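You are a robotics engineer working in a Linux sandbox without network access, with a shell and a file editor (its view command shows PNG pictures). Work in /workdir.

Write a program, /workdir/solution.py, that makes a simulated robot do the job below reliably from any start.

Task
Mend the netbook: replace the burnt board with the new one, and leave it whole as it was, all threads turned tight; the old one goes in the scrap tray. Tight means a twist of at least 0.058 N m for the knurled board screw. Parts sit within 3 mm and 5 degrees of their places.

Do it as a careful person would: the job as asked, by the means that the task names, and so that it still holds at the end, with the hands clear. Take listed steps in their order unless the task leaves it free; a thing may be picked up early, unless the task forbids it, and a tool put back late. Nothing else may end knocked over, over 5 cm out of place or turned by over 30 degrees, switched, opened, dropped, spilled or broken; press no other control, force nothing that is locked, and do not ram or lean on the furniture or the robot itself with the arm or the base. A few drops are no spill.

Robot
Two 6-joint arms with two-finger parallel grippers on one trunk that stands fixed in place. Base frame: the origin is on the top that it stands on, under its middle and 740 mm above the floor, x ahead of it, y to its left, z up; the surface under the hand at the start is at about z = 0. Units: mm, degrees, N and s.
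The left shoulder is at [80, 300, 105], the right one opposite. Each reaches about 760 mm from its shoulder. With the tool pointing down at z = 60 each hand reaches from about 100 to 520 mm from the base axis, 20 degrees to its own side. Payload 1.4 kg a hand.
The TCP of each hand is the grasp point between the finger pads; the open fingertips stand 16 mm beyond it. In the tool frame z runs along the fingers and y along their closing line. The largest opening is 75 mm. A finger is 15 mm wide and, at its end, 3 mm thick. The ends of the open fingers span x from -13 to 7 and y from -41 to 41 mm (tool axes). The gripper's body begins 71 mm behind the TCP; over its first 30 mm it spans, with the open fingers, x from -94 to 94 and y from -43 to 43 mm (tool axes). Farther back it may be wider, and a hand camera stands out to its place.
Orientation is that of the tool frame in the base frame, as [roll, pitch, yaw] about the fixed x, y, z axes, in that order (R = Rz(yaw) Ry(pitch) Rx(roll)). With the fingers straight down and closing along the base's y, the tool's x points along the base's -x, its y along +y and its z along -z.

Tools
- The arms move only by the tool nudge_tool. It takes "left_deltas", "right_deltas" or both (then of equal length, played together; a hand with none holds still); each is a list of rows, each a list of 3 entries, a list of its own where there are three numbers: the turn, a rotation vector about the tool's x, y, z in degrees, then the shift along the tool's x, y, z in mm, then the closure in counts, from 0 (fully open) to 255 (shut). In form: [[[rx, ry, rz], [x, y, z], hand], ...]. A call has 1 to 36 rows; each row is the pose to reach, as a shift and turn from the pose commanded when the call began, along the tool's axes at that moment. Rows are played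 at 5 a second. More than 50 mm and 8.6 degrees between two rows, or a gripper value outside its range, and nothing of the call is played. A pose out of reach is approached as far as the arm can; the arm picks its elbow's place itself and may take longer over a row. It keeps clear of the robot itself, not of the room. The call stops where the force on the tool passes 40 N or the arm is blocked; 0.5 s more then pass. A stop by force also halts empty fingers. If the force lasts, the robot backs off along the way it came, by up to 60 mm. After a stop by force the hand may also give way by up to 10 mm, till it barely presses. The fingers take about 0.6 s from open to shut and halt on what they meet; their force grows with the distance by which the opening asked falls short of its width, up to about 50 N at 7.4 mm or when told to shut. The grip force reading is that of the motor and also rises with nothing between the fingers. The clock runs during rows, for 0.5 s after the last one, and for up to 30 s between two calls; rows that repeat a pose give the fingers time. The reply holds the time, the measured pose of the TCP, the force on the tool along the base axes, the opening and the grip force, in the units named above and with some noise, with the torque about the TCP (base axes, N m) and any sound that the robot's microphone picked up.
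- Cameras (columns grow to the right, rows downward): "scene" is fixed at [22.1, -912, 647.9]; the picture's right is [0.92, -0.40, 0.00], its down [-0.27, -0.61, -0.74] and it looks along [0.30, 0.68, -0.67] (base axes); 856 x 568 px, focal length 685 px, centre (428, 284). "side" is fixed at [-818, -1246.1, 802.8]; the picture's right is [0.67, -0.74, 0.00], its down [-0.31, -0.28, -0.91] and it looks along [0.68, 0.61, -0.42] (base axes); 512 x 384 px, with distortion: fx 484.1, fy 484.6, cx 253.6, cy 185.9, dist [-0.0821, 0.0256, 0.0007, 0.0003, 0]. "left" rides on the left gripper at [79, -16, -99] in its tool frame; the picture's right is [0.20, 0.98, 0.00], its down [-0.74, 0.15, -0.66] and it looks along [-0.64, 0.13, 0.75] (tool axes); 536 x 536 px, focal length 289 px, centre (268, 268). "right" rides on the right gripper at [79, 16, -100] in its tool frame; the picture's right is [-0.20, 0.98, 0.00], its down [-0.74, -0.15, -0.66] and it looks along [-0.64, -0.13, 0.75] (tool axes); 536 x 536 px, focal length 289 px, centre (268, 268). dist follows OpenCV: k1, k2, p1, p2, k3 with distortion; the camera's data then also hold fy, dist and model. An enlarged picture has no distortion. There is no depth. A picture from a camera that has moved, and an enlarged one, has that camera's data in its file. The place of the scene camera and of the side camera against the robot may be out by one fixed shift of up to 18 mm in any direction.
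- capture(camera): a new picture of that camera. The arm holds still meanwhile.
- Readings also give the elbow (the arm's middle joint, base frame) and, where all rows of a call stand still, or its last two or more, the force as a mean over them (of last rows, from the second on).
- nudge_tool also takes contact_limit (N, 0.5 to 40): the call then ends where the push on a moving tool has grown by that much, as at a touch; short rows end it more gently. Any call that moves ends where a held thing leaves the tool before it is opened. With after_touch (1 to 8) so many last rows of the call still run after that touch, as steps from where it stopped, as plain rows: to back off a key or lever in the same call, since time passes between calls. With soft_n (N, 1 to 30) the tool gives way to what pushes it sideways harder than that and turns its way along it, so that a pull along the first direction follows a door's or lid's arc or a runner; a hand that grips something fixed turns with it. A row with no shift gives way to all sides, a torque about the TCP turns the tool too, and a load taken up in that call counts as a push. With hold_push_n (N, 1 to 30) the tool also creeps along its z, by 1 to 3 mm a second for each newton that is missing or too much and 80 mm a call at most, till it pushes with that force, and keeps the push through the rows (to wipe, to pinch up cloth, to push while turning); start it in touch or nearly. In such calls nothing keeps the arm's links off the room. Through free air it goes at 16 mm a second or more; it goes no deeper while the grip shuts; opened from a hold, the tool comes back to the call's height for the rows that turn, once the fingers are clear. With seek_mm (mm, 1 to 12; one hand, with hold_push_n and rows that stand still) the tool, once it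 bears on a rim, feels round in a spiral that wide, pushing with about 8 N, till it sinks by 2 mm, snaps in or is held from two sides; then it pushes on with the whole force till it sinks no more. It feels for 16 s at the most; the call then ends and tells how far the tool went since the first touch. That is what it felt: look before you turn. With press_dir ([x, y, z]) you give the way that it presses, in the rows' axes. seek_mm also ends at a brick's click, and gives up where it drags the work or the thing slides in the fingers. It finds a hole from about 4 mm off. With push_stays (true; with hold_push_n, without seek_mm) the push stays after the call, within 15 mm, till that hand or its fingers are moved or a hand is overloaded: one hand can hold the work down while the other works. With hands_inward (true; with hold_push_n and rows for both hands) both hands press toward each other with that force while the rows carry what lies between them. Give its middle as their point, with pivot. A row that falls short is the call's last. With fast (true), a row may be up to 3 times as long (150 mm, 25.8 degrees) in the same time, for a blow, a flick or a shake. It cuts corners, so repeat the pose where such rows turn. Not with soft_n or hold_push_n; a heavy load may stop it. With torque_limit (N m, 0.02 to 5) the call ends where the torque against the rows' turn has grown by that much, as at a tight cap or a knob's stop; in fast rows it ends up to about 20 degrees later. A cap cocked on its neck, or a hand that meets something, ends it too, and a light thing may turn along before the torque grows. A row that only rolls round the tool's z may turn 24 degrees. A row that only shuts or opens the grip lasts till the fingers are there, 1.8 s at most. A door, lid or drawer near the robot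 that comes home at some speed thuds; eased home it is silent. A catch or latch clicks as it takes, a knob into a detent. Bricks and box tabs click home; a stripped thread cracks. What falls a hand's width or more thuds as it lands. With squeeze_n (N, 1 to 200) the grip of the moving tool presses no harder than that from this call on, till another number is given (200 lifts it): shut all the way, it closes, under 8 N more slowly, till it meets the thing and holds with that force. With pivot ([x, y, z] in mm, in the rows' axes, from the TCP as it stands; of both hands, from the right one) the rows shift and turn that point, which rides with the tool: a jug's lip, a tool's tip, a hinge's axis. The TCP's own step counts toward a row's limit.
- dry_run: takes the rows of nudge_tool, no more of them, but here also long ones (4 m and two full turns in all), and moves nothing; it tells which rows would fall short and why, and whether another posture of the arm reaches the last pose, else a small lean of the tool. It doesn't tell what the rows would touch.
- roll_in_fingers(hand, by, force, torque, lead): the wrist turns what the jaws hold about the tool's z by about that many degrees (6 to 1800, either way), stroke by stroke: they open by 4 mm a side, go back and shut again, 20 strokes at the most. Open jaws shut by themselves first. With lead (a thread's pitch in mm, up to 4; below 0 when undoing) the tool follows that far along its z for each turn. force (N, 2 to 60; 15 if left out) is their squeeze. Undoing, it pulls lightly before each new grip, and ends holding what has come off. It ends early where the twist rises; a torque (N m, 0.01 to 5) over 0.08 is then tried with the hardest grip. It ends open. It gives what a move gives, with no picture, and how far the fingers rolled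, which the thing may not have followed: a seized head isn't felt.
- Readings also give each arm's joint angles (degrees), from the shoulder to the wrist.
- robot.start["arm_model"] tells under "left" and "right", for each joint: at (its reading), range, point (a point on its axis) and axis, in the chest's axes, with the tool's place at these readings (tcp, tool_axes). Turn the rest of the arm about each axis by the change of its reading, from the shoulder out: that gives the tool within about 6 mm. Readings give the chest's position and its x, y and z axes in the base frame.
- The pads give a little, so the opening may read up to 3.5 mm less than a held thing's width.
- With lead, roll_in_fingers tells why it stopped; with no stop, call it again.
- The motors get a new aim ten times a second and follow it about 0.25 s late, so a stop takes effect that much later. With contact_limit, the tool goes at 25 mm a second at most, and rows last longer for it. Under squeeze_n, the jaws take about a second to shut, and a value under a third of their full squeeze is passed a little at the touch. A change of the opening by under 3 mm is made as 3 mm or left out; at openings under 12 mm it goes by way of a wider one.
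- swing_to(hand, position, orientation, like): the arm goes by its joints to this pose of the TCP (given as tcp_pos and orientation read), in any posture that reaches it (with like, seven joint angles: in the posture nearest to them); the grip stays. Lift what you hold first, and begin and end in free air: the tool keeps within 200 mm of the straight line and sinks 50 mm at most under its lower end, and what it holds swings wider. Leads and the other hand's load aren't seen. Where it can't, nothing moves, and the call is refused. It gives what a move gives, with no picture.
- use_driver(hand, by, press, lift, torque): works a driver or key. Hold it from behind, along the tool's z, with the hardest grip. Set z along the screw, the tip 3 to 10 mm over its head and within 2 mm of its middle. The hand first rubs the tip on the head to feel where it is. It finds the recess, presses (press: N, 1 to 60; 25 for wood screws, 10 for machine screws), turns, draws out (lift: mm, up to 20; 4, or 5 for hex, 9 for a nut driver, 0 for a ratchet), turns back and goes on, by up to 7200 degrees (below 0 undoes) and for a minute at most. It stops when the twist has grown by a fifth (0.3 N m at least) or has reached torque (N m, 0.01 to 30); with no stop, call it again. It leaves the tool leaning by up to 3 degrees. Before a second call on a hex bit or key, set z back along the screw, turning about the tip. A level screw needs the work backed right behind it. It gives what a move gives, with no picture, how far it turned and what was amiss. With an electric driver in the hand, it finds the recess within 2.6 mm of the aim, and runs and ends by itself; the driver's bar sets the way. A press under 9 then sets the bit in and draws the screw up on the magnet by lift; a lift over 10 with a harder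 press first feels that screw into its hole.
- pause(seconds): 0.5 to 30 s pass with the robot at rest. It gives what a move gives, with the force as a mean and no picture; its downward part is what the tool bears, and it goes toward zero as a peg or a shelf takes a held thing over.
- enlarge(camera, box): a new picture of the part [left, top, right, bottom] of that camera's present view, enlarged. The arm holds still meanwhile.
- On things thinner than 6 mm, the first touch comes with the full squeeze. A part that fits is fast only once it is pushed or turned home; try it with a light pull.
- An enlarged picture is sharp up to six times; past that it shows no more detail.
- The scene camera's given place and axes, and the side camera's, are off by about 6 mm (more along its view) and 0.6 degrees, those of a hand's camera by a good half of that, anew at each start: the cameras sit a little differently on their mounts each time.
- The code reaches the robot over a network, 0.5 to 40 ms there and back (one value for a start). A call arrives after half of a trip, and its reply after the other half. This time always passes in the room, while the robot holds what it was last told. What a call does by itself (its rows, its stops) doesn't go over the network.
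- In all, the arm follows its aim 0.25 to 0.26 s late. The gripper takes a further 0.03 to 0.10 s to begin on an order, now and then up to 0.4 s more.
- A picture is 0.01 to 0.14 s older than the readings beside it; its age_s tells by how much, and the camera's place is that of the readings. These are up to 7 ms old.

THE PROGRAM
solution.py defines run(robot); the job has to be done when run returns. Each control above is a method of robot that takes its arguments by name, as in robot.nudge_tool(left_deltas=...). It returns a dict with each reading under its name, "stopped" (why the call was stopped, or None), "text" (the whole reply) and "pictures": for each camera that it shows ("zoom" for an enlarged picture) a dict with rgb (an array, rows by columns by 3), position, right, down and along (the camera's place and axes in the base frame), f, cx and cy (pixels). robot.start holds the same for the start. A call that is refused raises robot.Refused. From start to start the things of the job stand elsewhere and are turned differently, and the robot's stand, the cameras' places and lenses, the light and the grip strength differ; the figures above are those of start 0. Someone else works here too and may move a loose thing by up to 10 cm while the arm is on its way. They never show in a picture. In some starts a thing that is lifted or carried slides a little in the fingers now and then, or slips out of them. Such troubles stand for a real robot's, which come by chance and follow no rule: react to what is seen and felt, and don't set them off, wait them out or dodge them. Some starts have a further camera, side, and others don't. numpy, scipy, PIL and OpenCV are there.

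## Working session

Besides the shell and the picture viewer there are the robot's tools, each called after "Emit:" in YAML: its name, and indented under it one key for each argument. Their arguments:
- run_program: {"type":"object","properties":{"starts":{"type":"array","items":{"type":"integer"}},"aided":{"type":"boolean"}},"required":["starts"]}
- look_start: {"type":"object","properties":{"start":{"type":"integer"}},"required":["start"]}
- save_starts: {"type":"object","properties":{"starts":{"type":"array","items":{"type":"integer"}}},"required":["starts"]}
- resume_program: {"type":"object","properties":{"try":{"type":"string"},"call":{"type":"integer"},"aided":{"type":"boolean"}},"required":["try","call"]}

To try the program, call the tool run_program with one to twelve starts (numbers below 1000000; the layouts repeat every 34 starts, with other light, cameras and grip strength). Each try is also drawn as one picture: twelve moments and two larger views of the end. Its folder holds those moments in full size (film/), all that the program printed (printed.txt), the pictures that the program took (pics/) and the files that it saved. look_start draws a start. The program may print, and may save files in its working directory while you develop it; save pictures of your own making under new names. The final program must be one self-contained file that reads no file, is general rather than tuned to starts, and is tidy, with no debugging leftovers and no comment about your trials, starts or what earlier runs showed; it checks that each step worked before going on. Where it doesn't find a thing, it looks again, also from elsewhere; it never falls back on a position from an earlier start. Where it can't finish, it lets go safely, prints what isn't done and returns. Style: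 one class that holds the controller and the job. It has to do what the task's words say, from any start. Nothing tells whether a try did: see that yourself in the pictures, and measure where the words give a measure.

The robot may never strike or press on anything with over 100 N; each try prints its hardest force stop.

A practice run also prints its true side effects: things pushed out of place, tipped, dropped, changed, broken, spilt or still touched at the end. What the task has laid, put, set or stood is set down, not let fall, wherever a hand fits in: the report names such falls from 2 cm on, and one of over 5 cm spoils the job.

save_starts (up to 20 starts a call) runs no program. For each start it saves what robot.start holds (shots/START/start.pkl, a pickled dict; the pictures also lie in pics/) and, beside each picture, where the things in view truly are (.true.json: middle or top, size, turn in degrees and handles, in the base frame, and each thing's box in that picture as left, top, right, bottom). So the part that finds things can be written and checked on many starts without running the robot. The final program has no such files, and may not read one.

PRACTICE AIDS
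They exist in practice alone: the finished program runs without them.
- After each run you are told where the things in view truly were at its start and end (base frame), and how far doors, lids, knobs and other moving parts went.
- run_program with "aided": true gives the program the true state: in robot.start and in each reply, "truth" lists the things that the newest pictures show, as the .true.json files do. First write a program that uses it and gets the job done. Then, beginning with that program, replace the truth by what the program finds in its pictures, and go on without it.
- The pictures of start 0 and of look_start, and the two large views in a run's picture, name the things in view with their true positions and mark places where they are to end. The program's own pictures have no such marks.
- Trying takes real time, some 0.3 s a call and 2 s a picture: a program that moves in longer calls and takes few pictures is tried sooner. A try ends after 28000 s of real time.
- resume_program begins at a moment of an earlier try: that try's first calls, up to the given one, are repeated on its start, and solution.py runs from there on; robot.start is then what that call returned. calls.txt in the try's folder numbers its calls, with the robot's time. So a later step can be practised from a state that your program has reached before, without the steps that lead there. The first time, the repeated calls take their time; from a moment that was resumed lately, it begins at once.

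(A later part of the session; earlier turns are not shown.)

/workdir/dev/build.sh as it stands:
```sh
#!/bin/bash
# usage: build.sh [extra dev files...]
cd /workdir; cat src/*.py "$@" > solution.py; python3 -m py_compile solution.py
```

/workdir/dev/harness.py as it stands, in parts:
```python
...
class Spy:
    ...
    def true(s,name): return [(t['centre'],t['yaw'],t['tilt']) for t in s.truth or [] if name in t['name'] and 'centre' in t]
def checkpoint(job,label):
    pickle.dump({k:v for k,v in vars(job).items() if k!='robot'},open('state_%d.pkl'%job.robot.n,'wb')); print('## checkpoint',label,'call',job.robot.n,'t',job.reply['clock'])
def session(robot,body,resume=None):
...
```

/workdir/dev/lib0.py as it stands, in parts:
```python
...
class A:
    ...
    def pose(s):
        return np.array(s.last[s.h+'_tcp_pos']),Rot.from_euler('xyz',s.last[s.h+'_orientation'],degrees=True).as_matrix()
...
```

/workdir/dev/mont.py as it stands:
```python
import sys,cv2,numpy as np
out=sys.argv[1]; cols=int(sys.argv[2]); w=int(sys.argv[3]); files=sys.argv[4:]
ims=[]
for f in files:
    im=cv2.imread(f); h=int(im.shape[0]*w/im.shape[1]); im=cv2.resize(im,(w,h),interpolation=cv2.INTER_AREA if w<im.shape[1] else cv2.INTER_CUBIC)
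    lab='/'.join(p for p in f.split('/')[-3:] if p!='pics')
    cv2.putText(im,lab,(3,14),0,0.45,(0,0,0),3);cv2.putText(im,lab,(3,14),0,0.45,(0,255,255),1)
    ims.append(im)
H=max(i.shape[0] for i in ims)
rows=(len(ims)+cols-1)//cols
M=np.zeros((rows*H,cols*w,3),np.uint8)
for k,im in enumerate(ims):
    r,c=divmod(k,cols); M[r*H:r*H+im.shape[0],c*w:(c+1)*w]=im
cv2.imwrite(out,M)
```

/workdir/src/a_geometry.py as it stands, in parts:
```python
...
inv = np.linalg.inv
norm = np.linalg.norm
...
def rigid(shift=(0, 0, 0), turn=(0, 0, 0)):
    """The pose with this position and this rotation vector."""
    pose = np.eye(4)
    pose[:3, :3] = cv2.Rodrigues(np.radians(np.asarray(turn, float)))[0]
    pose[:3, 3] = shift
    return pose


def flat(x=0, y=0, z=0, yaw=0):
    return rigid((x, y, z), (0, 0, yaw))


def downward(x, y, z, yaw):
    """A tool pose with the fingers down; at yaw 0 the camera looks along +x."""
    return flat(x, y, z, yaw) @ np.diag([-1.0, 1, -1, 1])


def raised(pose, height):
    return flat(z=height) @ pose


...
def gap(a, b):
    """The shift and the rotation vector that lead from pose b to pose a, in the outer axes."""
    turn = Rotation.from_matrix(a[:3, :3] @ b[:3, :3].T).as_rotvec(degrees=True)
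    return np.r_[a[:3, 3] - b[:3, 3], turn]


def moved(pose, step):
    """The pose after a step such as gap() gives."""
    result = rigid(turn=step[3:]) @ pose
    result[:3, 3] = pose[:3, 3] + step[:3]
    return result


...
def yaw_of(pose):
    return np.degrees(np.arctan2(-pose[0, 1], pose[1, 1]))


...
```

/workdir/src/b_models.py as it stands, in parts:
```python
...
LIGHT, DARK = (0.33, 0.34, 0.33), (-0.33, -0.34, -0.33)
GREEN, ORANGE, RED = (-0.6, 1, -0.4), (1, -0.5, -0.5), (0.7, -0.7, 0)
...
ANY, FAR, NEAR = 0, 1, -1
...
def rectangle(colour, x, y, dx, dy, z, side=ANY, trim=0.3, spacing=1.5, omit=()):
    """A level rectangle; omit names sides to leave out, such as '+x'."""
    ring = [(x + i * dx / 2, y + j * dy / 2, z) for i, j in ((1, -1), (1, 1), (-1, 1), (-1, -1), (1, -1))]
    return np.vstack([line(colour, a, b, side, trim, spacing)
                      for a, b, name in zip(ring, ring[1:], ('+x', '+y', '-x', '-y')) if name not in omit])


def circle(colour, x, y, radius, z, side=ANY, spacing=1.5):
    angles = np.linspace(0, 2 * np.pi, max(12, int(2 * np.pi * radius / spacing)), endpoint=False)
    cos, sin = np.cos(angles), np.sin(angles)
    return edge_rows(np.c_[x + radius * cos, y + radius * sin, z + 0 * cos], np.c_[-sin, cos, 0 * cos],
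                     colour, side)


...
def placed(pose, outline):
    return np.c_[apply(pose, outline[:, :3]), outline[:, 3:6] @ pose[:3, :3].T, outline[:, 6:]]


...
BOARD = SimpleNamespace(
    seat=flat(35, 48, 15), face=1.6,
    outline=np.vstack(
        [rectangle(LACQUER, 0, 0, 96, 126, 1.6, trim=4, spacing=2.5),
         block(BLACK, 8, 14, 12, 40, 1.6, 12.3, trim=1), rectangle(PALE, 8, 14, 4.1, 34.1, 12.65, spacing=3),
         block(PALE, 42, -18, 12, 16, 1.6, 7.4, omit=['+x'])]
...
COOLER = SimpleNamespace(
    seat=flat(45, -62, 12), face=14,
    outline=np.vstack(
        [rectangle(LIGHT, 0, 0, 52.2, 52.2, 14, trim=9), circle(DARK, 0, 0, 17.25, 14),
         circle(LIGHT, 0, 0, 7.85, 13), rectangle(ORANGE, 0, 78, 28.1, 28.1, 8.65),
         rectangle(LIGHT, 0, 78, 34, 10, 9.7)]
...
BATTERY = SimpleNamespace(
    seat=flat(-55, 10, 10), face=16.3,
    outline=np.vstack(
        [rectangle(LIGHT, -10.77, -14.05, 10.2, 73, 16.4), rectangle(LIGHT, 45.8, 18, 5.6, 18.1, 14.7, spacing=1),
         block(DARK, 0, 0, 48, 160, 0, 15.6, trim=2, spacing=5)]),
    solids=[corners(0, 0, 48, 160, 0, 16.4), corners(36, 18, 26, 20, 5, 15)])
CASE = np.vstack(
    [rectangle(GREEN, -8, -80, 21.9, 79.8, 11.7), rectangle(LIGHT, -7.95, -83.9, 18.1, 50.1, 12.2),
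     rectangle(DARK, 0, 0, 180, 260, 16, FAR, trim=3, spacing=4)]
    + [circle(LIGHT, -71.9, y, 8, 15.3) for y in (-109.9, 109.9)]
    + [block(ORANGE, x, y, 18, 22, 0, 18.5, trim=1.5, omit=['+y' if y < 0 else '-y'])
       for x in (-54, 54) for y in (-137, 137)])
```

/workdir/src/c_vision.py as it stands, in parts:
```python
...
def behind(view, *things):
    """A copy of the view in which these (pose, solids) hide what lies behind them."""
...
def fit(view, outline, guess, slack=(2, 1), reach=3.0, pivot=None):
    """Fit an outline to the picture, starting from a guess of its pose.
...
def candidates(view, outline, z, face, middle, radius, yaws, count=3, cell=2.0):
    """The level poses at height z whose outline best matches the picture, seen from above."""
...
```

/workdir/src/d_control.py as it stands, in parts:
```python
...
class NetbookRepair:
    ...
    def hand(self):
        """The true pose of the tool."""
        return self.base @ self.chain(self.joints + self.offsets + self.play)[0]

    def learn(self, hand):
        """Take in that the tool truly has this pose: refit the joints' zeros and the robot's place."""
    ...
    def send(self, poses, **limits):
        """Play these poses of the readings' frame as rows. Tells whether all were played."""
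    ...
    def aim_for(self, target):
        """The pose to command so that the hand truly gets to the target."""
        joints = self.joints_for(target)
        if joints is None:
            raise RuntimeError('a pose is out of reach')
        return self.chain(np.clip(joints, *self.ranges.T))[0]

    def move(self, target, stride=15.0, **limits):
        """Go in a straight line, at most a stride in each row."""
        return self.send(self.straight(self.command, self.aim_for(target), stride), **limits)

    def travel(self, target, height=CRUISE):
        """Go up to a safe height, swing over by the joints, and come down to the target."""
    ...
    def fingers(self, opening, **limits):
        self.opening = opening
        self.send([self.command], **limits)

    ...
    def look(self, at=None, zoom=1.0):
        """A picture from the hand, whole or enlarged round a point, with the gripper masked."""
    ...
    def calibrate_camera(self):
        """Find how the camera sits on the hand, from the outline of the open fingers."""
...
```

View /workdir/view/m1.jpg

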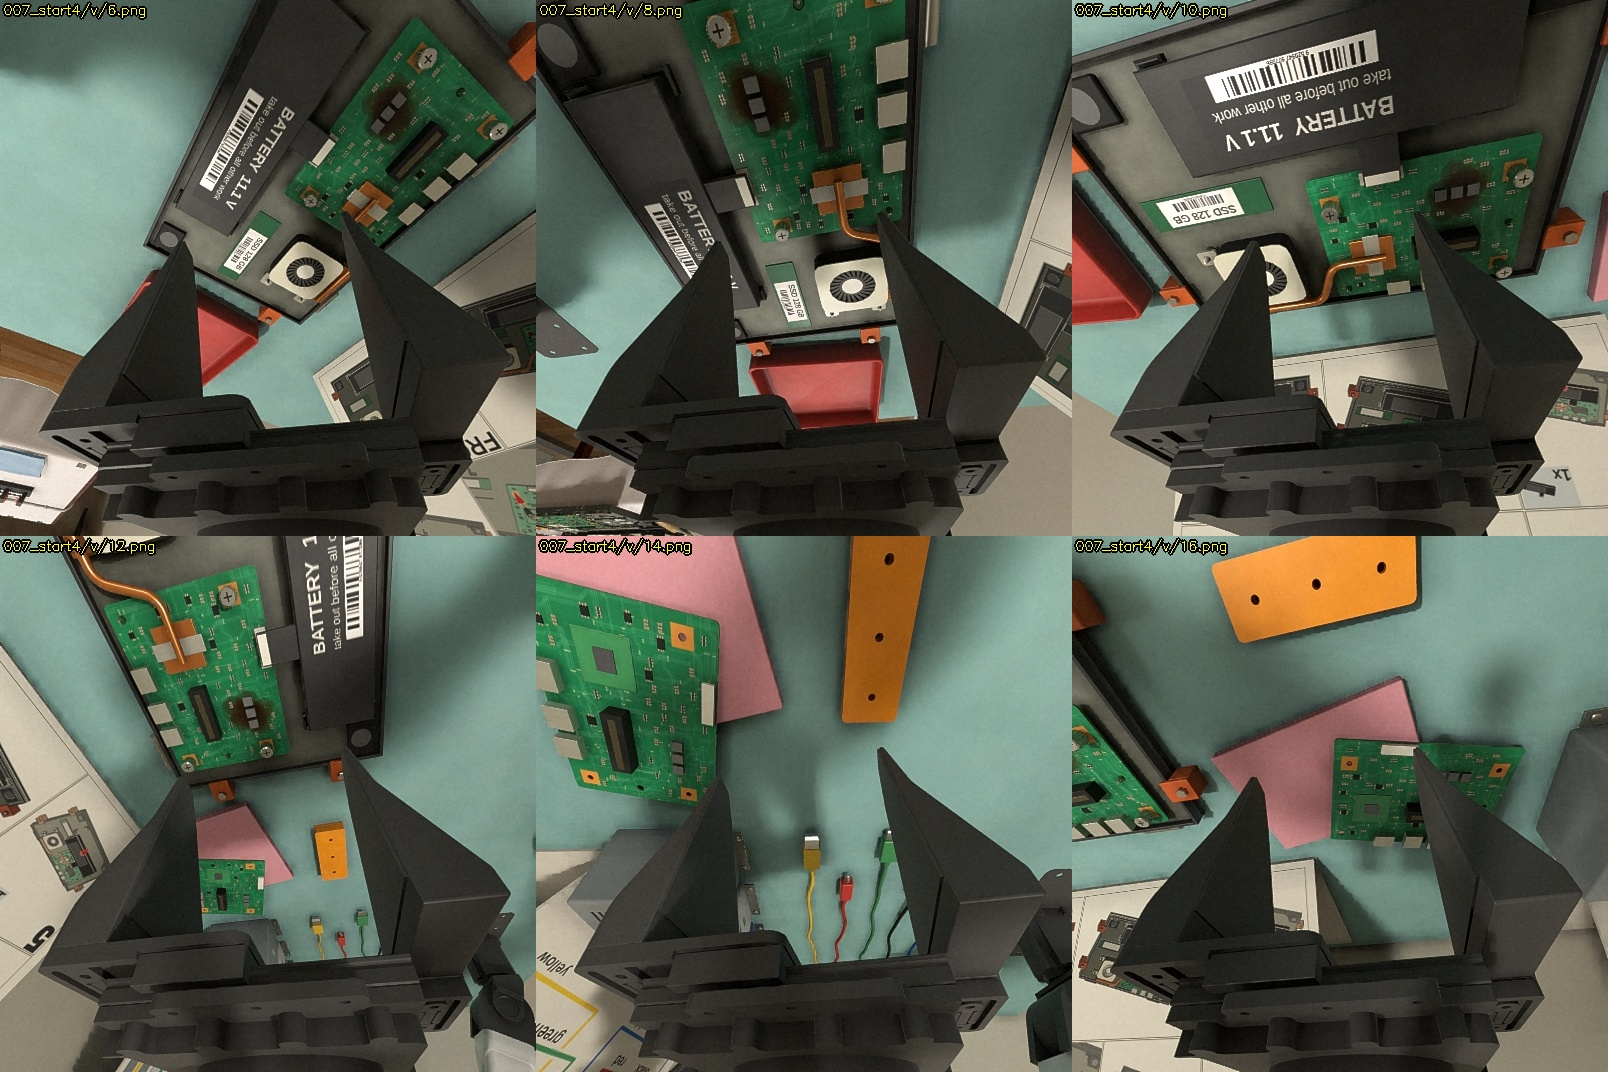

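```bash
cd /workdir; cat > dev/common.py <<'EOF'
FIXED=np.vstack([rectangle(GREEN, -8, -80, 21.9, 79.8, 11.7), rectangle(LIGHT, -7.95, -83.9, 18.1, 50.1, 12.2)]
    + [circle(LIGHT, -71.9, y, 8, 15.3) for y in (-109.9, 109.9)]
    + [rectangle(ORANGE, x, y, 19.8, 21.9, 18.7, FAR, trim=1.5) for x in (-54.9, 54.9) for y in (-136.7, 136.7)])
def model(*parts): return np.vstack([FIXED]+[placed(p.seat,p.outline) for p in parts])
WHOLE=np.vstack([CASE]+[placed(p.seat,p.outline) for p in (BOARD,COOLER,BATTERY)])
def sight(j,model=WHOLE,slack=(3,1),reach=4,view=None,hold=()):
    v=view or j.look(); v2=behind(v,*hold); f=fit(v2,model,np.eye(4),slack,reach,j.hand[:3,3]); h=inv(f.pose)@j.hand
    print(j.robot.n,'sight',f.count,round(f.share,2),gap(h,j.hand),'at',h[:3,3])
    if f.share>.5 and f.count>150: j.learn(h); v.camera=j.hand@j.mount
    return v
def startup(j):
    j.travel(downward(270,-300,140,0))
    v=j.look(); cs=candidates(v,WHOLE,0,20,(300,-300),150,np.arange(-180,180,3))
    b=max([fit(v,WHOLE,c,(10,4),8,j.hand[:3,3]) for c in cs],key=lambda f:f.count); print(b.count,b.share)
    j.travel(downward(170,-500,100,-90))
    m=j.mount; f=j.calibrate_camera(); print('mount',f.count,f.share,gap(j.mount,m))
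    j.base=inv(flat(*b.pose[:2,3],0,yaw_of(b.pose)))
    j.travel(downward(-40,0,130,-45)); sight(j,slack=(10,4),reach=8)
    for p in ((20,20,80,-90),(0,0,70,0),(0,60,100,90),(0,-40,70,45)):
        j.travel(downward(*p)); sight(j,model(BOARD,COOLER,BATTERY))
def approach(j,T,n=3,tol=.4):
    j.move(T,stride=8)
    for k in range(n):
        e=gap(T,j.hand)
        if norm(e[:3])<tol: break
        j.send([moved(j.command,gap(j.aim_for(T),j.read))])
    print(j.robot.n,'approach',k,gap(T,j.hand),j.reply['right_contact_force'])
def st(j,l=''):
    r=j.reply; print(j.robot.n,l,'p',j.hand[:3,3],'yaw %.1f'%yaw_of(j.hand),'F',r['right_contact_force'],'M',r['right_moment'],'w',r['right_width'],r['right_finger_force'],r['stopped'] or '',[ (k,v) for k,v in r.items() if 'sound' in k or 'heard' in k])
EOF
cat > dev/x2.py <<'EOF'
def body(j):
    startup(j); checkpoint(j,'ready')
    j.opening=56
    j.travel(downward(-55,10,50,-90)); sight(j,model(BOARD,COOLER,BATTERY))
    approach(j,downward(-55,10,30,-90)); sight(j,model(BOARD,COOLER,BATTERY))
    j.fingers(0,squeeze_n=25); st(j,'grip')
    j.move(raised(j.hand,12),stride=3); st(j,'lift'); sight(j,model(BOARD,COOLER)); print(j.robot.true('battery'))
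    j.move(downward(-55,10,75,-90)); st(j); sight(j,model(BOARD,COOLER)); print(j.robot.true('battery'))
    P=j.base@downward(120,-500,0,-150); P=downward(P[0,3],P[1,3],26,yaw_of(P))
    j.travel(P); j.look(); st(j)
    j.move(raised(P,-10),stride=3,contact_limit=6); st(j,'down'); j.fingers(60); j.move(raised(P,40)); j.look(); print(j.robot.true('battery'))
    checkpoint(j,'battery parked')
    j.opening=60
    j.travel(downward(45,-62,55,0)); sight(j,model(BOARD,COOLER))
    approach(j,downward(46,-62,30,0)); sight(j,model(BOARD,COOLER))
    j.fingers(0,squeeze_n=25); st(j,'grip')
    j.move(raised(j.hand,12),stride=3); st(j,'lift'); sight(j,model(BOARD)); print(j.robot.true('cooler'))
    j.move(downward(45,-62,75,0)); st(j); sight(j,model(BOARD)); print(j.robot.true('cooler'))
    P=j.base@downward(200,-150,0,10); P=downward(P[0,3],P[1,3],26,yaw_of(P))
    j.travel(P); j.look(); st(j)
    j.move(raised(P,-12),stride=3,contact_limit=6); st(j,'down'); j.fingers(64); j.move(raised(P,40)); j.look(); print(j.robot.true('cooler'))
    checkpoint(j,'cooler parked')
    j.opening=75
    for p in ((45,-62,60,0),(45,-62,50,-70),(-55,10,60,-90),(-55,0,60,0),(-30,30,60,90),(0,-20,110,-30)):
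        j.travel(downward(*p)); sight(j,model(BOARD))
    j.opening=18
    j.travel(downward(5,100,50,0)); sight(j,model(BOARD))
    approach(j,downward(6,100,34,0)); sight(j,model(BOARD)); j.look((5,100,22),4)
    checkpoint(j,'at screw')
def run(robot): session(robot,body)
EOF
dev/build.sh dev/harness.py dev/common.py dev/x2.py
```

```text
(no output)
```

Emit:
run_program:
  starts: [0]
  aided: true

```text
start 0: the program ran to its end; ended at 82 s after 70 calls; force stops 0; side effects: none; picture: runs/008_start0/film.png
truly, at the start (base frame, mm): new board middle [408.0, 28.0, 16.0], turned -103.0 degrees; knurled board screw middle [403.0, -167.0, 19.0], turned -90.0 degrees; knurled board screw middle [336.0, -167.0, 19.0], turned -90.0 degrees; knurled board screw middle [336.0, -272.0, 19.0], turned -90.0 degrees; netbook cooler middle [382.0, -303.0, 20.0], turned -90.0 degrees; netbook battery middle [289.0, -257.0, 18.0], turned -90.0 degrees; burnt board middle [366.0, -219.0, 21.0], turned -90.0 degrees; scrap top [354.0, -526.0, 4.0], turned -112.0 degrees; red power plug middle [292.0, 223.0, 6.0], turned 180.0 degrees; netbook leaflet middle [595.0, -293.0, 133.0], turned -94.0 degrees; yellow network plug middle [327.0, 167.0, 7.0], turned 180.0 degrees; wiring chart middle [603.0, 375.0, 133.0], turned -90.0 degrees; black power plug middle [222.0, 218.0, 6.0], turned 180.0 degrees; green data plug middle [257.0, 163.0, 5.0], turned 180.0 degrees; scrap tray middle [354.0, -526.0, 13.0], turned -112.0 degrees; blue data plug middle [187.0, 173.0, 5.0], turned 180.0 degrees
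truly, at the end (base frame, mm): new board middle [408.0, 28.0, 16.0], turned -103.0 degrees; knurled board screw middle [403.0, -167.0, 19.0], turned -90.0 degrees; knurled board screw middle [336.0, -167.0, 19.0], turned -90.0 degrees; knurled board screw middle [336.0, -272.0, 19.0], turned -90.0 degrees; netbook cooler middle [214.0, -124.0, 16.0], turned -79.0 degrees; netbook battery middle [140.0, -506.0, 8.0], turned -150.0 degrees; burnt board middle [366.0, -219.0, 21.0], turned -90.0 degrees; scrap top [354.0, -526.0, 4.0], turned -112.0 degrees; foam pad middle [395.0, -2.0, 5.0], turned -79.0 degrees; red power plug middle [292.0, 223.0, 6.0], turned 180.0 degrees; yellow network plug middle [327.0, 167.0, 7.0], turned 180.0 degrees; wiring chart middle [603.0, 375.0, 133.0], turned -90.0 degrees; black power plug middle [222.0, 218.0, 6.0], turned 180.0 degrees; green data plug middle [257.0, 163.0, 5.0], turned 180.0 degrees; blue data plug middle [187.0, 173.0, 5.0], turned 180.0 degrees; netbook leaflet middle [595.0, -293.0, 133.0], turned -94.0 degrees
.0, -257.0, 62.0], -90.0, 0)]
28  p [-196.54 -232.27   26.6 ] yaw -149.6 F [-0.1, -1.0, 0.7] M [-0.01, 0.03, -0.02] w 47.9 25.3  []
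29 down p [-196.37 -231.96   24.33] yaw -149.6 F [-1.9, 2.4, 0.3] M [-0.09, -0.06, 0.05] w 47.9 24.6 stopped in row 3 (right hand): the force on the tool changed by as much as was asked; the commanded pose now lies on the row's line, as far along as the tool got []
[([140.0, -506.0, 8.0], -150.0, 0)]
## checkpoint battery parked call 32 t 38.1
34 sight 751 0.89 [ 0.09  0.7   0.08  0.38  0.45 -0.01] at [ 45.38 -61.05  59.07]
38 approach 2 [-0.79 -0.2   0.21 -0.06 -0.18 -0.13] [-4.2, 0.4, -0.8]
39 sight 654 0.9 [ 0.23 -0.44  0.06 -0.02 -0.16 -0.16] at [ 47.03 -62.23  29.85]
40 grip p [ 46.92 -62.04  29.89] yaw -0.1 F [0.6, -1.1, 0.7] M [0.23, 0.02, 0.0] w 51.4 24.0  []
41 lift p [ 47.87 -62.13  41.1 ] yaw -0.1 F [-0.2, 0.2, -3.6] M [0.0, -0.07, 0.01] w 51.4 23.8  [('heard', 'pop')]
42 sight 363 0.82 [ 0.07  0.2  -0.85 -0.09 -0.04  0.1 ] at [ 47.94 -61.93  40.25]
[([383.0, -303.0, 31.0], -90.0, 0)]
43  p [ 45.97 -62.44  75.41] yaw -0.1 F [-0.8, -0.6, -4.5] M [0.01, -0.02, 0.0] w 51.4 23.6  []
44 sight 460 0.83 [-0.4   0.62  0.12  0.08  0.12  0.09] at [ 45.56 -61.82  75.53]
[([381.0, -303.0, 66.0], -90.0, 0)]
46  p [-117.28  116.13   29.38] yaw 10.7 F [-1.8, 2.3, 12.5] M [-0.37, -0.21, 0.04] w 51.8 24.9  []
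47 down p [-117.97  116.5    27.17] yaw 10.8 F [2.2, 1.0, 3.5] M [-0.07, 0.08, 0.02] w 51.4 23.7 stopped in row 4 (right hand): the force on the tool changed by as much as was asked; the commanded pose now lies on the row's line, as far along as the tool got []
[([214.0, -124.0, 16.0], -79.0, 17)]
## checkpoint cooler parked call 50 t 57.2
52 sight 429 0.9 [-0.32 -0.04  0.17  0.11  0.24 -0.11] at [ 45.75 -63.78  61.98]
54 sight 305 0.91 [-0.57  0.42  0.39  0.74 -0.18  0.14] at [ 45.18 -62.85  52.41]
56 sight 332 0.87 [ 0.   -0.84  0.02  0.08 -0.26 -0.04] at [-55.93   8.1   60.67]
58 sight 323 0.74 [ 0.56 -0.06  0.27 -0.06  0.04 -0.01] at [-54.33   0.21  60.85]
60 sight 329 0.77 [ 0.29  1.03  0.31 -0.66 -0.07  0.07] at [-28.26  29.82  61.14]
62 sight 608 0.84 [-0.17  0.07  0.1   0.27  0.09  0.15] at [  0.68 -20.92 110.42]
64 sight 275 0.73 [ 0.45 -0.38 -0.19 -0.38 -0.14  0.14] at [ 7.27 98.62 50.49]
68 approach 2 [-0.2  -0.3   0.42 -0.08  0.05 -0.04] [-1.4, -0.6, 0.8]
69 sight 222 0.73 [ 0.47 -0.67 -0.18 -0.14  0.04 -0.17] at [ 6.66 99.63 33.39]
## checkpoint at screw call 70 t 81.8
## checkpoint end call 70 t 81.8
real time 84
```

View /workdir/runs/008_start0/film.png

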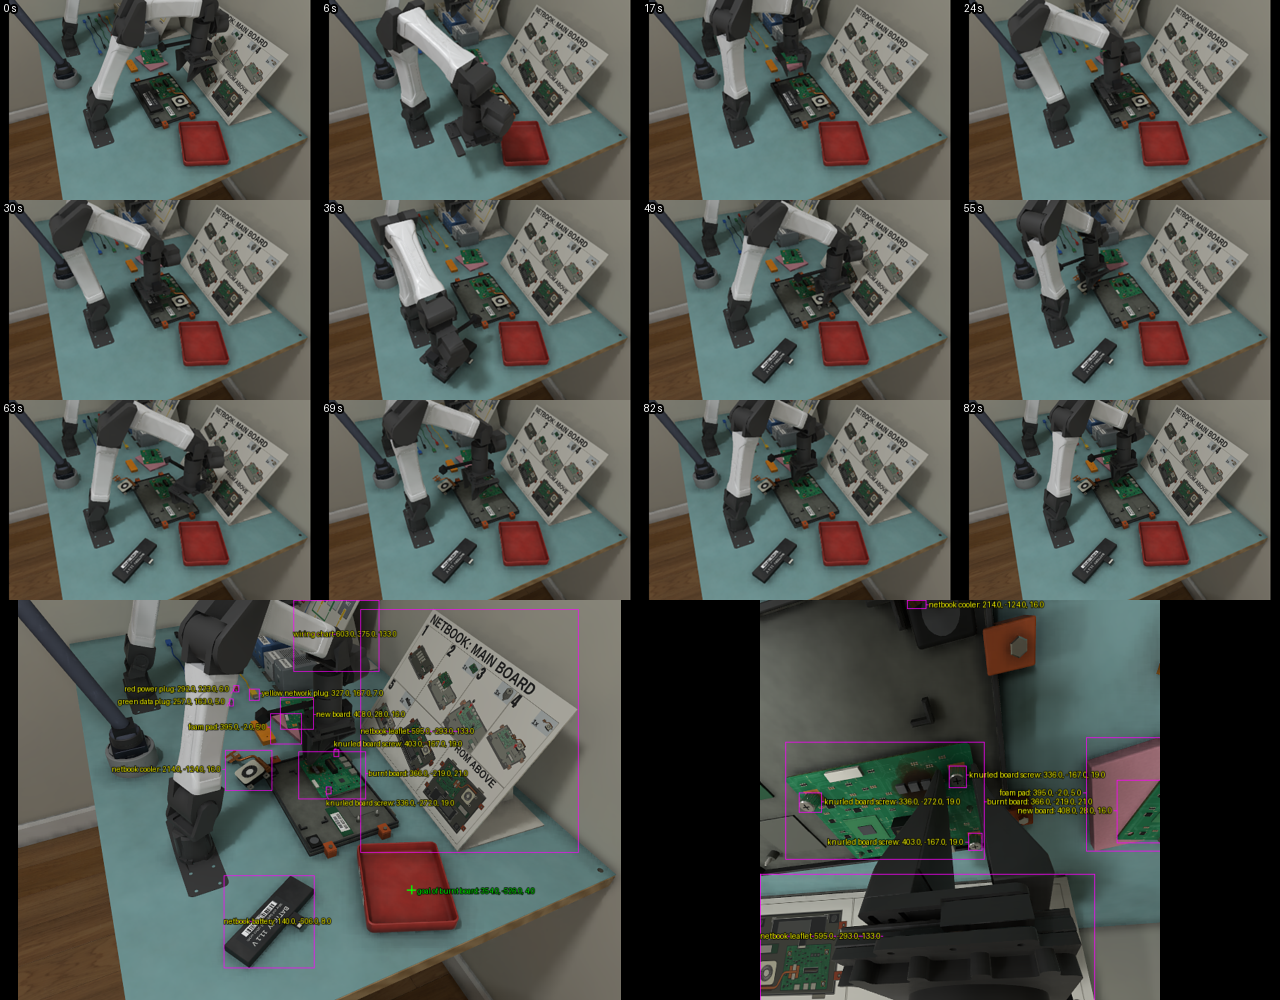

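```bash
cd /workdir; head -22 runs/008_start0/printed.txt; cd runs/008_start0/v; ls | sort -V | tr '\n' ' '; python3 /workdir/dev/mont.py /workdir/view/m1.jpg 4 450 2[1-9].png 32.png 39.png 42.png 44.png 50.png 52.png 56.png 62.png 69.png 70.png
```

```text
988 0.7588325652841782
mount 160 0.963855421686747 [-1.67  1.51 -1.12  0.04 -0.2   0.14]
6 sight 1040 0.74 [ 6.26 -0.43 -1.8  -0.44  3.34  0.29] at [-34.37  -1.32 127.8 ]
8 sight 941 0.8 [-0.6  -1.75  0.38 -0.25 -0.17 -0.26] at [17.95 16.78 80.87]
10 sight 879 0.82 [ 0.66  1.06  0.27 -0.26  0.33 -0.17] at [ 0.64  0.46 72.04]
12 sight 612 0.79 [-1.93  0.44  0.05 -0.96 -0.07 -0.05] at [-1.29 60.42 99.81]
14 sight 884 0.82 [ 0.24  1.77  0.08 -0.04  0.16  0.08] at [  0.21 -38.36  70.68]
## checkpoint ready call 14 t 19.5
16 sight 611 0.79 [-0.13  0.13 -0.62  0.21 -0.32  0.21] at [-55.39   9.6   50.16]
20 approach 2 [-0.17 -0.35  0.03 -0.04 -0.04  0.1 ] [1.8, -1.3, 0.1]
21 sight 513 0.79 [ 0.42 -0.76 -0.13 -0.04 -0.03 -0.27] at [-54.41   9.59  29.84]
22 grip p [-54.91   9.66  29.89] yaw -90.3 F [6.5, -2.6, 0.5] M [0.11, 0.76, 0.21] w 47.9 25.3  []
23 lift p [-55.91   9.55  41.25] yaw -90.3 F [-3.4, -0.2, -4.0] M [0.04, -0.01, 0.0] w 47.9 25.0  [('heard', 'pop')]
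24 sight 422 0.8 [-0.52 -0.25 -0.4  -0.02  0.04 -0.04] at [-56.42   9.3   40.85]
[([287.0, -258.0, 29.0], -90.0, 0)]
25  p [-55.4    9.55  73.43] yaw -90.2 F [-0.6, 0.4, -4.9] M [0.07, -0.08, 0.04] w 47.9 25.0  []
26 sight 494 0.74 [0.07 0.4  0.83 0.03 0.24 0.07] at [-55.33   9.95  74.26]
[([288.0, -257.0, 62.0], -90.0, 0)]
28  p [-196.54 -232.27   26.6 ] yaw -149.6 F [-0.1, -1.0, 0.7] M [-0.01, 0.03, -0.02] w 47.9 25.3  []
29 down p [-196.37 -231.96   24.33] yaw -149.6 F [-1.9, 2.4, 0.3] M [-0.09, -0.06, 0.05] w 47.9 24.6 stopped in row 3 (right hand): the force on the tool changed by as much as was asked; the commanded pose now lies on the row's line, as far along as the tool got []
[([140.0, -506.0, 8.0], -150.0, 0)]
## checkpoint battery parked call 32 t 38.1
2.png 4.png 6.png 8.png 10.png 12.png 14.png 16.png 21.png 24.png 26.png 28.png 32.png 34.png 39.png 42.png 44.png 46.png 50.png 52.png 54.png 56.png 58.png 60.png 62.png 64.png 69.png 70.png 
```

View /workdir/view/m1.jpg

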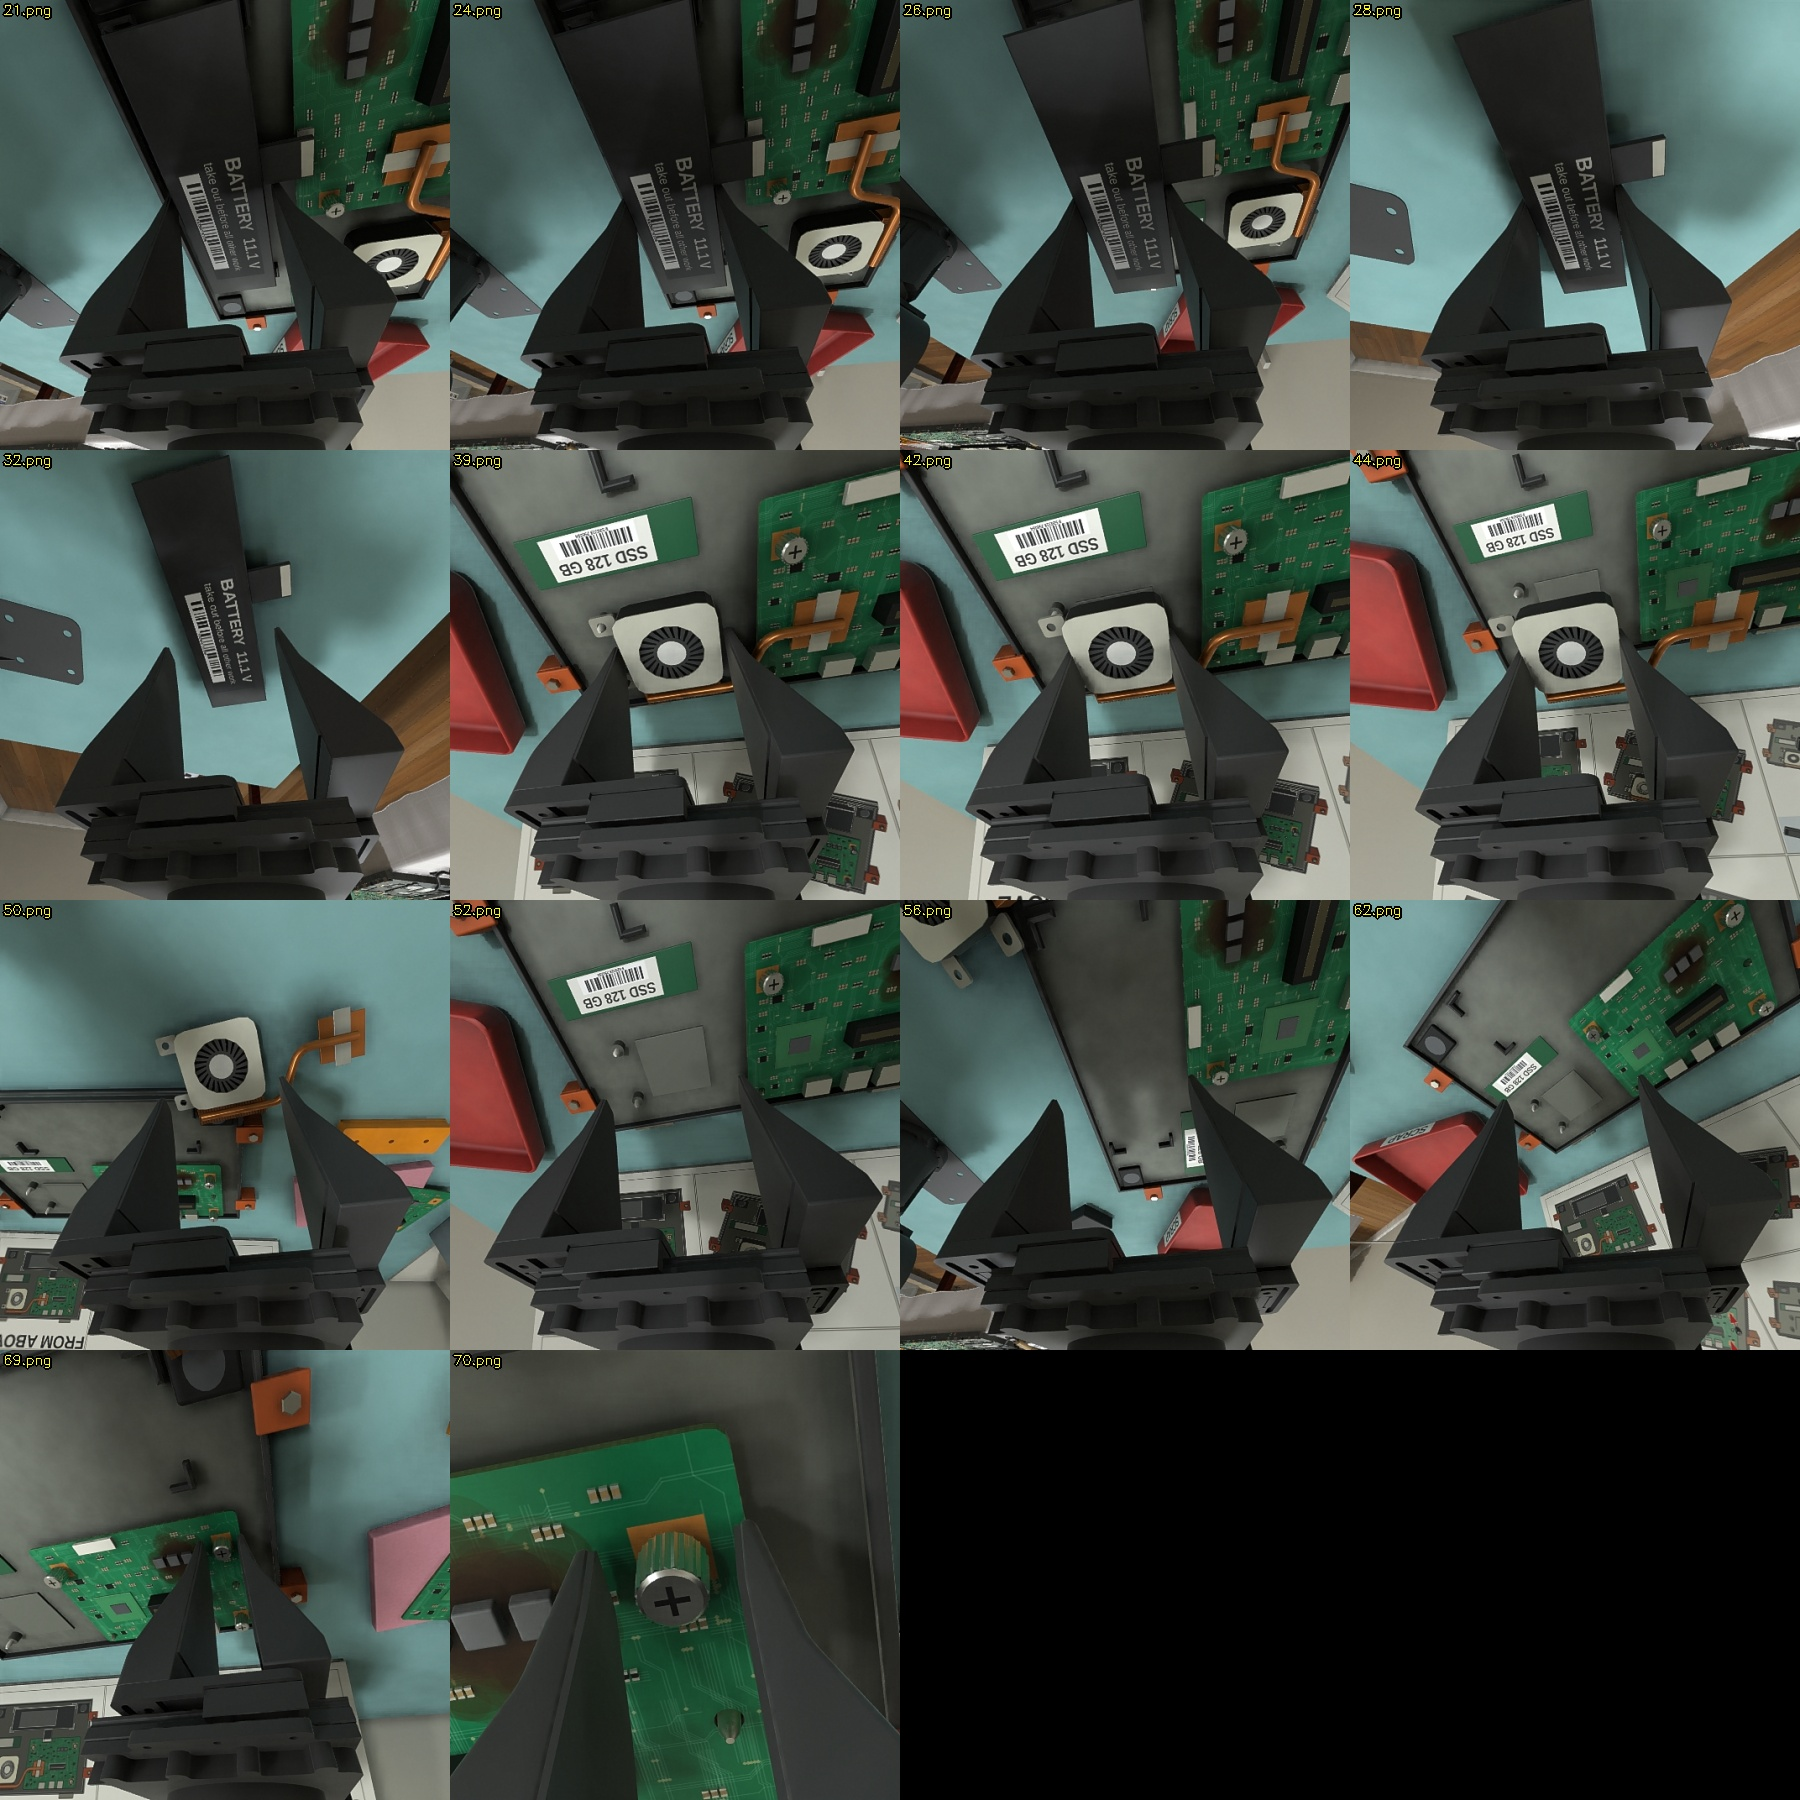

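```bash
cd /workdir; cat > dev/x3.py <<'EOF'
def G(x,y,z,yaw): return downward(x,y,z,yaw)@rigid((-0.5,0,0))
def roll(j,x,y,z0,z1,a,b,step=8,**k):
    n=int(abs(b-a)/step)+1
    return j.send([j.aim_for(G(x,y,z,w)) for z,w in zip(np.linspace(z0,z1,n+1),np.linspace(a,b,n+1))],**k)
def body(j):
    x,y,z=5,100,34
    roll(j,x,y,z,z,0,-70); sight(j,model(BOARD)); print([t for t in j.robot.truth if 'screw' in t['name']][:1])
    for k in range(8):
        j.fingers(0,squeeze_n=20); st(j,'grip')
        for a in (-70,-10,50):
            roll(j,x,y,z,z+.1,a,a+60); z+=.1; st(j,'roll')
        j.move(G(x,y,z+1.5,110),stride=1); st(j,'pull'); j.look((x,y,22),4); print(j.robot.true('screw'))
        j.move(G(x,y,z,110),stride=1)
        j.fingers(18); 
        roll(j,x,y,z,z,110,-70,20,fast=True); j.look((x,y,22),4); st(j,'back');print(j.robot.true('screw'))
def run(robot): session(robot,body,('008_start0',70))
EOF
sed -i "s/,\[ (k,v) for k,v in r.items() if 'sound' in k or 'heard' in k\])/,r.get('heard') or '')/" dev/common.py
dev/build.sh dev/harness.py dev/common.py dev/x3.py
```

```text
(no output)
```

Emit:
resume_program:
  try: "008_start0"
  call: 70
  aided: true

```text
start 0: the program ran to its end; ended at 194 s after 82 calls; force stops 0; side effects: none; picture: runs/009_start0/film.png
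truly, at the start (base frame, mm): new board middle [408.0, 28.0, 16.0], turned -103.0 degrees; knurled board screw middle [403.0, -167.0, 19.0], turned -90.0 degrees; knurled board screw middle [336.0, -167.0, 19.0], turned -90.0 degrees; knurled board screw middle [336.0, -272.0, 19.0], turned -90.0 degrees; netbook cooler middle [382.0, -303.0, 20.0], turned -90.0 degrees; netbook battery middle [289.0, -257.0, 18.0], turned -90.0 degrees; burnt board middle [366.0, -219.0, 21.0], turned -90.0 degrees; scrap top [354.0, -526.0, 4.0], turned -112.0 degrees; red power plug middle [292.0, 223.0, 6.0], turned 180.0 degrees; netbook leaflet middle [595.0, -293.0, 133.0], turned -94.0 degrees; yellow network plug middle [327.0, 167.0, 7.0], turned 180.0 degrees; wiring chart middle [603.0, 375.0, 133.0], turned -90.0 degrees; black power plug middle [222.0, 218.0, 6.0], turned 180.0 degrees; green data plug middle [257.0, 163.0, 5.0], turned 180.0 degrees; scrap tray middle [354.0, -526.0, 13.0], turned -112.0 degrees; blue data plug middle [187.0, 173.0, 5.0], turned 180.0 degrees
truly, at the end (base frame, mm): new board middle [408.0, 28.0, 16.0], turned -103.0 degrees; knurled board screw middle [403.0, -168.0, 19.0], turned -90.0 degrees; knurled board screw middle [336.0, -168.0, 21.0], turned -89.0 degrees; knurled board screw middle [336.0, -272.0, 19.0], turned -90.0 degrees; netbook cooler middle [214.0, -124.0, 16.0], turned -79.0 degrees; netbook battery middle [140.0, -506.0, 8.0], turned -150.0 degrees; burnt board middle [366.0, -219.0, 21.0], turned -90.0 degrees; scrap top [354.0, -526.0, 4.0], turned -112.0 degrees; foam pad middle [395.0, -2.0, 5.0], turned -79.0 degrees; red power plug middle [292.0, 223.0, 6.0], turned 180.0 degrees; yellow network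 plug middle [327.0, 167.0, 7.0], turned 180.0 degrees; wiring chart middle [603.0, 375.0, 133.0], turned -90.0 degrees; black power plug middle [222.0, 218.0, 6.0], turned 180.0 degrees; green data plug middle [257.0, 163.0, 5.0], turned 180.0 degrees; blue data plug middle [187.0, 173.0, 5.0], turned 180.0 degrees; netbook leaflet middle [595.0, -293.0, 133.0], turned -94.0 degrees
], -90.0, 0), ([336.0, -168.0, 21.0], 91.0, 0), ([336.0, -272.0, 19.0], -90.0, 0)]
123 grip p [ 5.66 98.3  34.63] yaw -70.0 F [-6.3, -1.9, 0.6] M [0.17, -0.17, 0.02] w 8.0 35.2  
124 roll p [ 6.85 99.8  34.49] yaw -10.6 F [-4.8, -3.1, -0.2] M [0.17, 0.03, -0.07] w 8.0 35.8  
125 roll p [  6.81 100.9   34.9 ] yaw 49.2 F [1.6, 1.0, 0.0] M [0.08, -0.13, -0.07] w 8.0 35.6  
126 roll p [  4.82 102.14  35.07] yaw 109.3 F [0.9, 1.5, 0.0] M [-0.15, -0.03, -0.07] w 8.0 35.4  
127 pull p [  4.91 101.95  35.27] yaw 109.2 F [1.5, 0.4, 0.3] M [0.02, 0.05, -0.07] w 8.0 35.4  
[([403.0, -168.0, 19.0], -90.0, 0), ([336.0, -168.0, 21.0], -89.0, 0), ([336.0, -272.0, 19.0], -90.0, 0)]
132 back p [ 5.77 98.1  34.79] yaw -69.8 F [1.9, 0.8, 0.0] M [0.0, 0.07, 0.03] w 18.2 0.1  
[([403.0, -168.0, 19.0], -90.0, 0), ([336.0, -168.0, 21.0], -89.0, 0), ([336.0, -272.0, 19.0], -90.0, 0)]
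133 grip p [ 6.15 97.66 36.  ] yaw -70.0 F [0.4, 0.8, 0.1] M [-0.09, 0.0, 0.03] w 8.4 20.4  
134 roll p [ 6.53 99.73 36.04] yaw -11.0 F [1.1, 0.4, -0.1] M [-0.02, -0.01, -0.1] w 8.4 20.2  
135 roll p [  6.22 100.69  36.14] yaw 49.0 F [-0.7, 0.0, 1.9] M [0.02, -0.08, -0.1] w 8.4 20.0  
136 roll p [  5.1  100.68  36.21] yaw 109.3 F [0.2, 0.6, 1.3] M [-0.04, 0.01, -0.06] w 8.4 20.4  
137 pull p [  5.   100.77  36.62] yaw 109.4 F [-3.0, -1.3, -0.2] M [0.02, -0.1, -0.03] w 8.4 20.9  
[([403.0, -168.0, 19.0], -90.0, 0), ([336.0, -168.0, 21.0], 92.0, 0), ([336.0, -272.0, 19.0], -90.0, 0)]
142 back p [ 6.56 97.83 35.08] yaw -70.0 F [2.5, 0.7, -0.4] M [-0.05, -0.01, 0.06] w 18.2 0.1  
[([403.0, -168.0, 19.0], -90.0, 0), ([336.0, -168.0, 21.0], 92.0, 0), ([336.0, -272.0, 19.0], -90.0, 0)]
143 grip p [ 6.15 97.74 35.  ] yaw -70.0 F [0.2, 0.8, -0.1] M [0.02, 0.02, 0.06] w 8.4 19.4  
144 roll p [ 7.03 99.53 35.24] yaw -11.0 F [-2.8, -1.3, 0.3] M [0.02, 0.0, -0.06] w 8.4 19.1  
145 roll p [  6.92 101.29  35.74] yaw 49.0 F [1.4, 2.3, 1.6] M [0.01, -0.03, -0.06] w 8.4 18.5  
146 roll p [  5.19 101.76  35.66] yaw 109.0 F [1.0, 2.0, 2.2] M [0.02, 0.02, -0.07] w 8.4 18.4  
147 pull p [  5.18 101.38  35.96] yaw 109.0 F [3.9, 3.3, 0.4] M [0.01, 0.03, -0.05] w 8.4 18.9  
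[([403.0, -168.0, 19.0], -90.0, 0), ([336.0, -167.0, 21.0], -89.0, 0), ([336.0, -272.0, 19.0], -90.0, 0)]
152 back p [ 5.57 97.71 35.79] yaw -69.7 F [3.9, 2.1, -0.2] M [-0.06, -0.08, 0.07] w 18.5 0.1  
[([403.0, -168.0, 19.0], -90.0, 0), ([336.0, -168.0, 21.0], -89.0, 0), ([336.0, -272.0, 19.0], -90.0, 0)]
## checkpoint end call 152 t 194.3
real time 202
```

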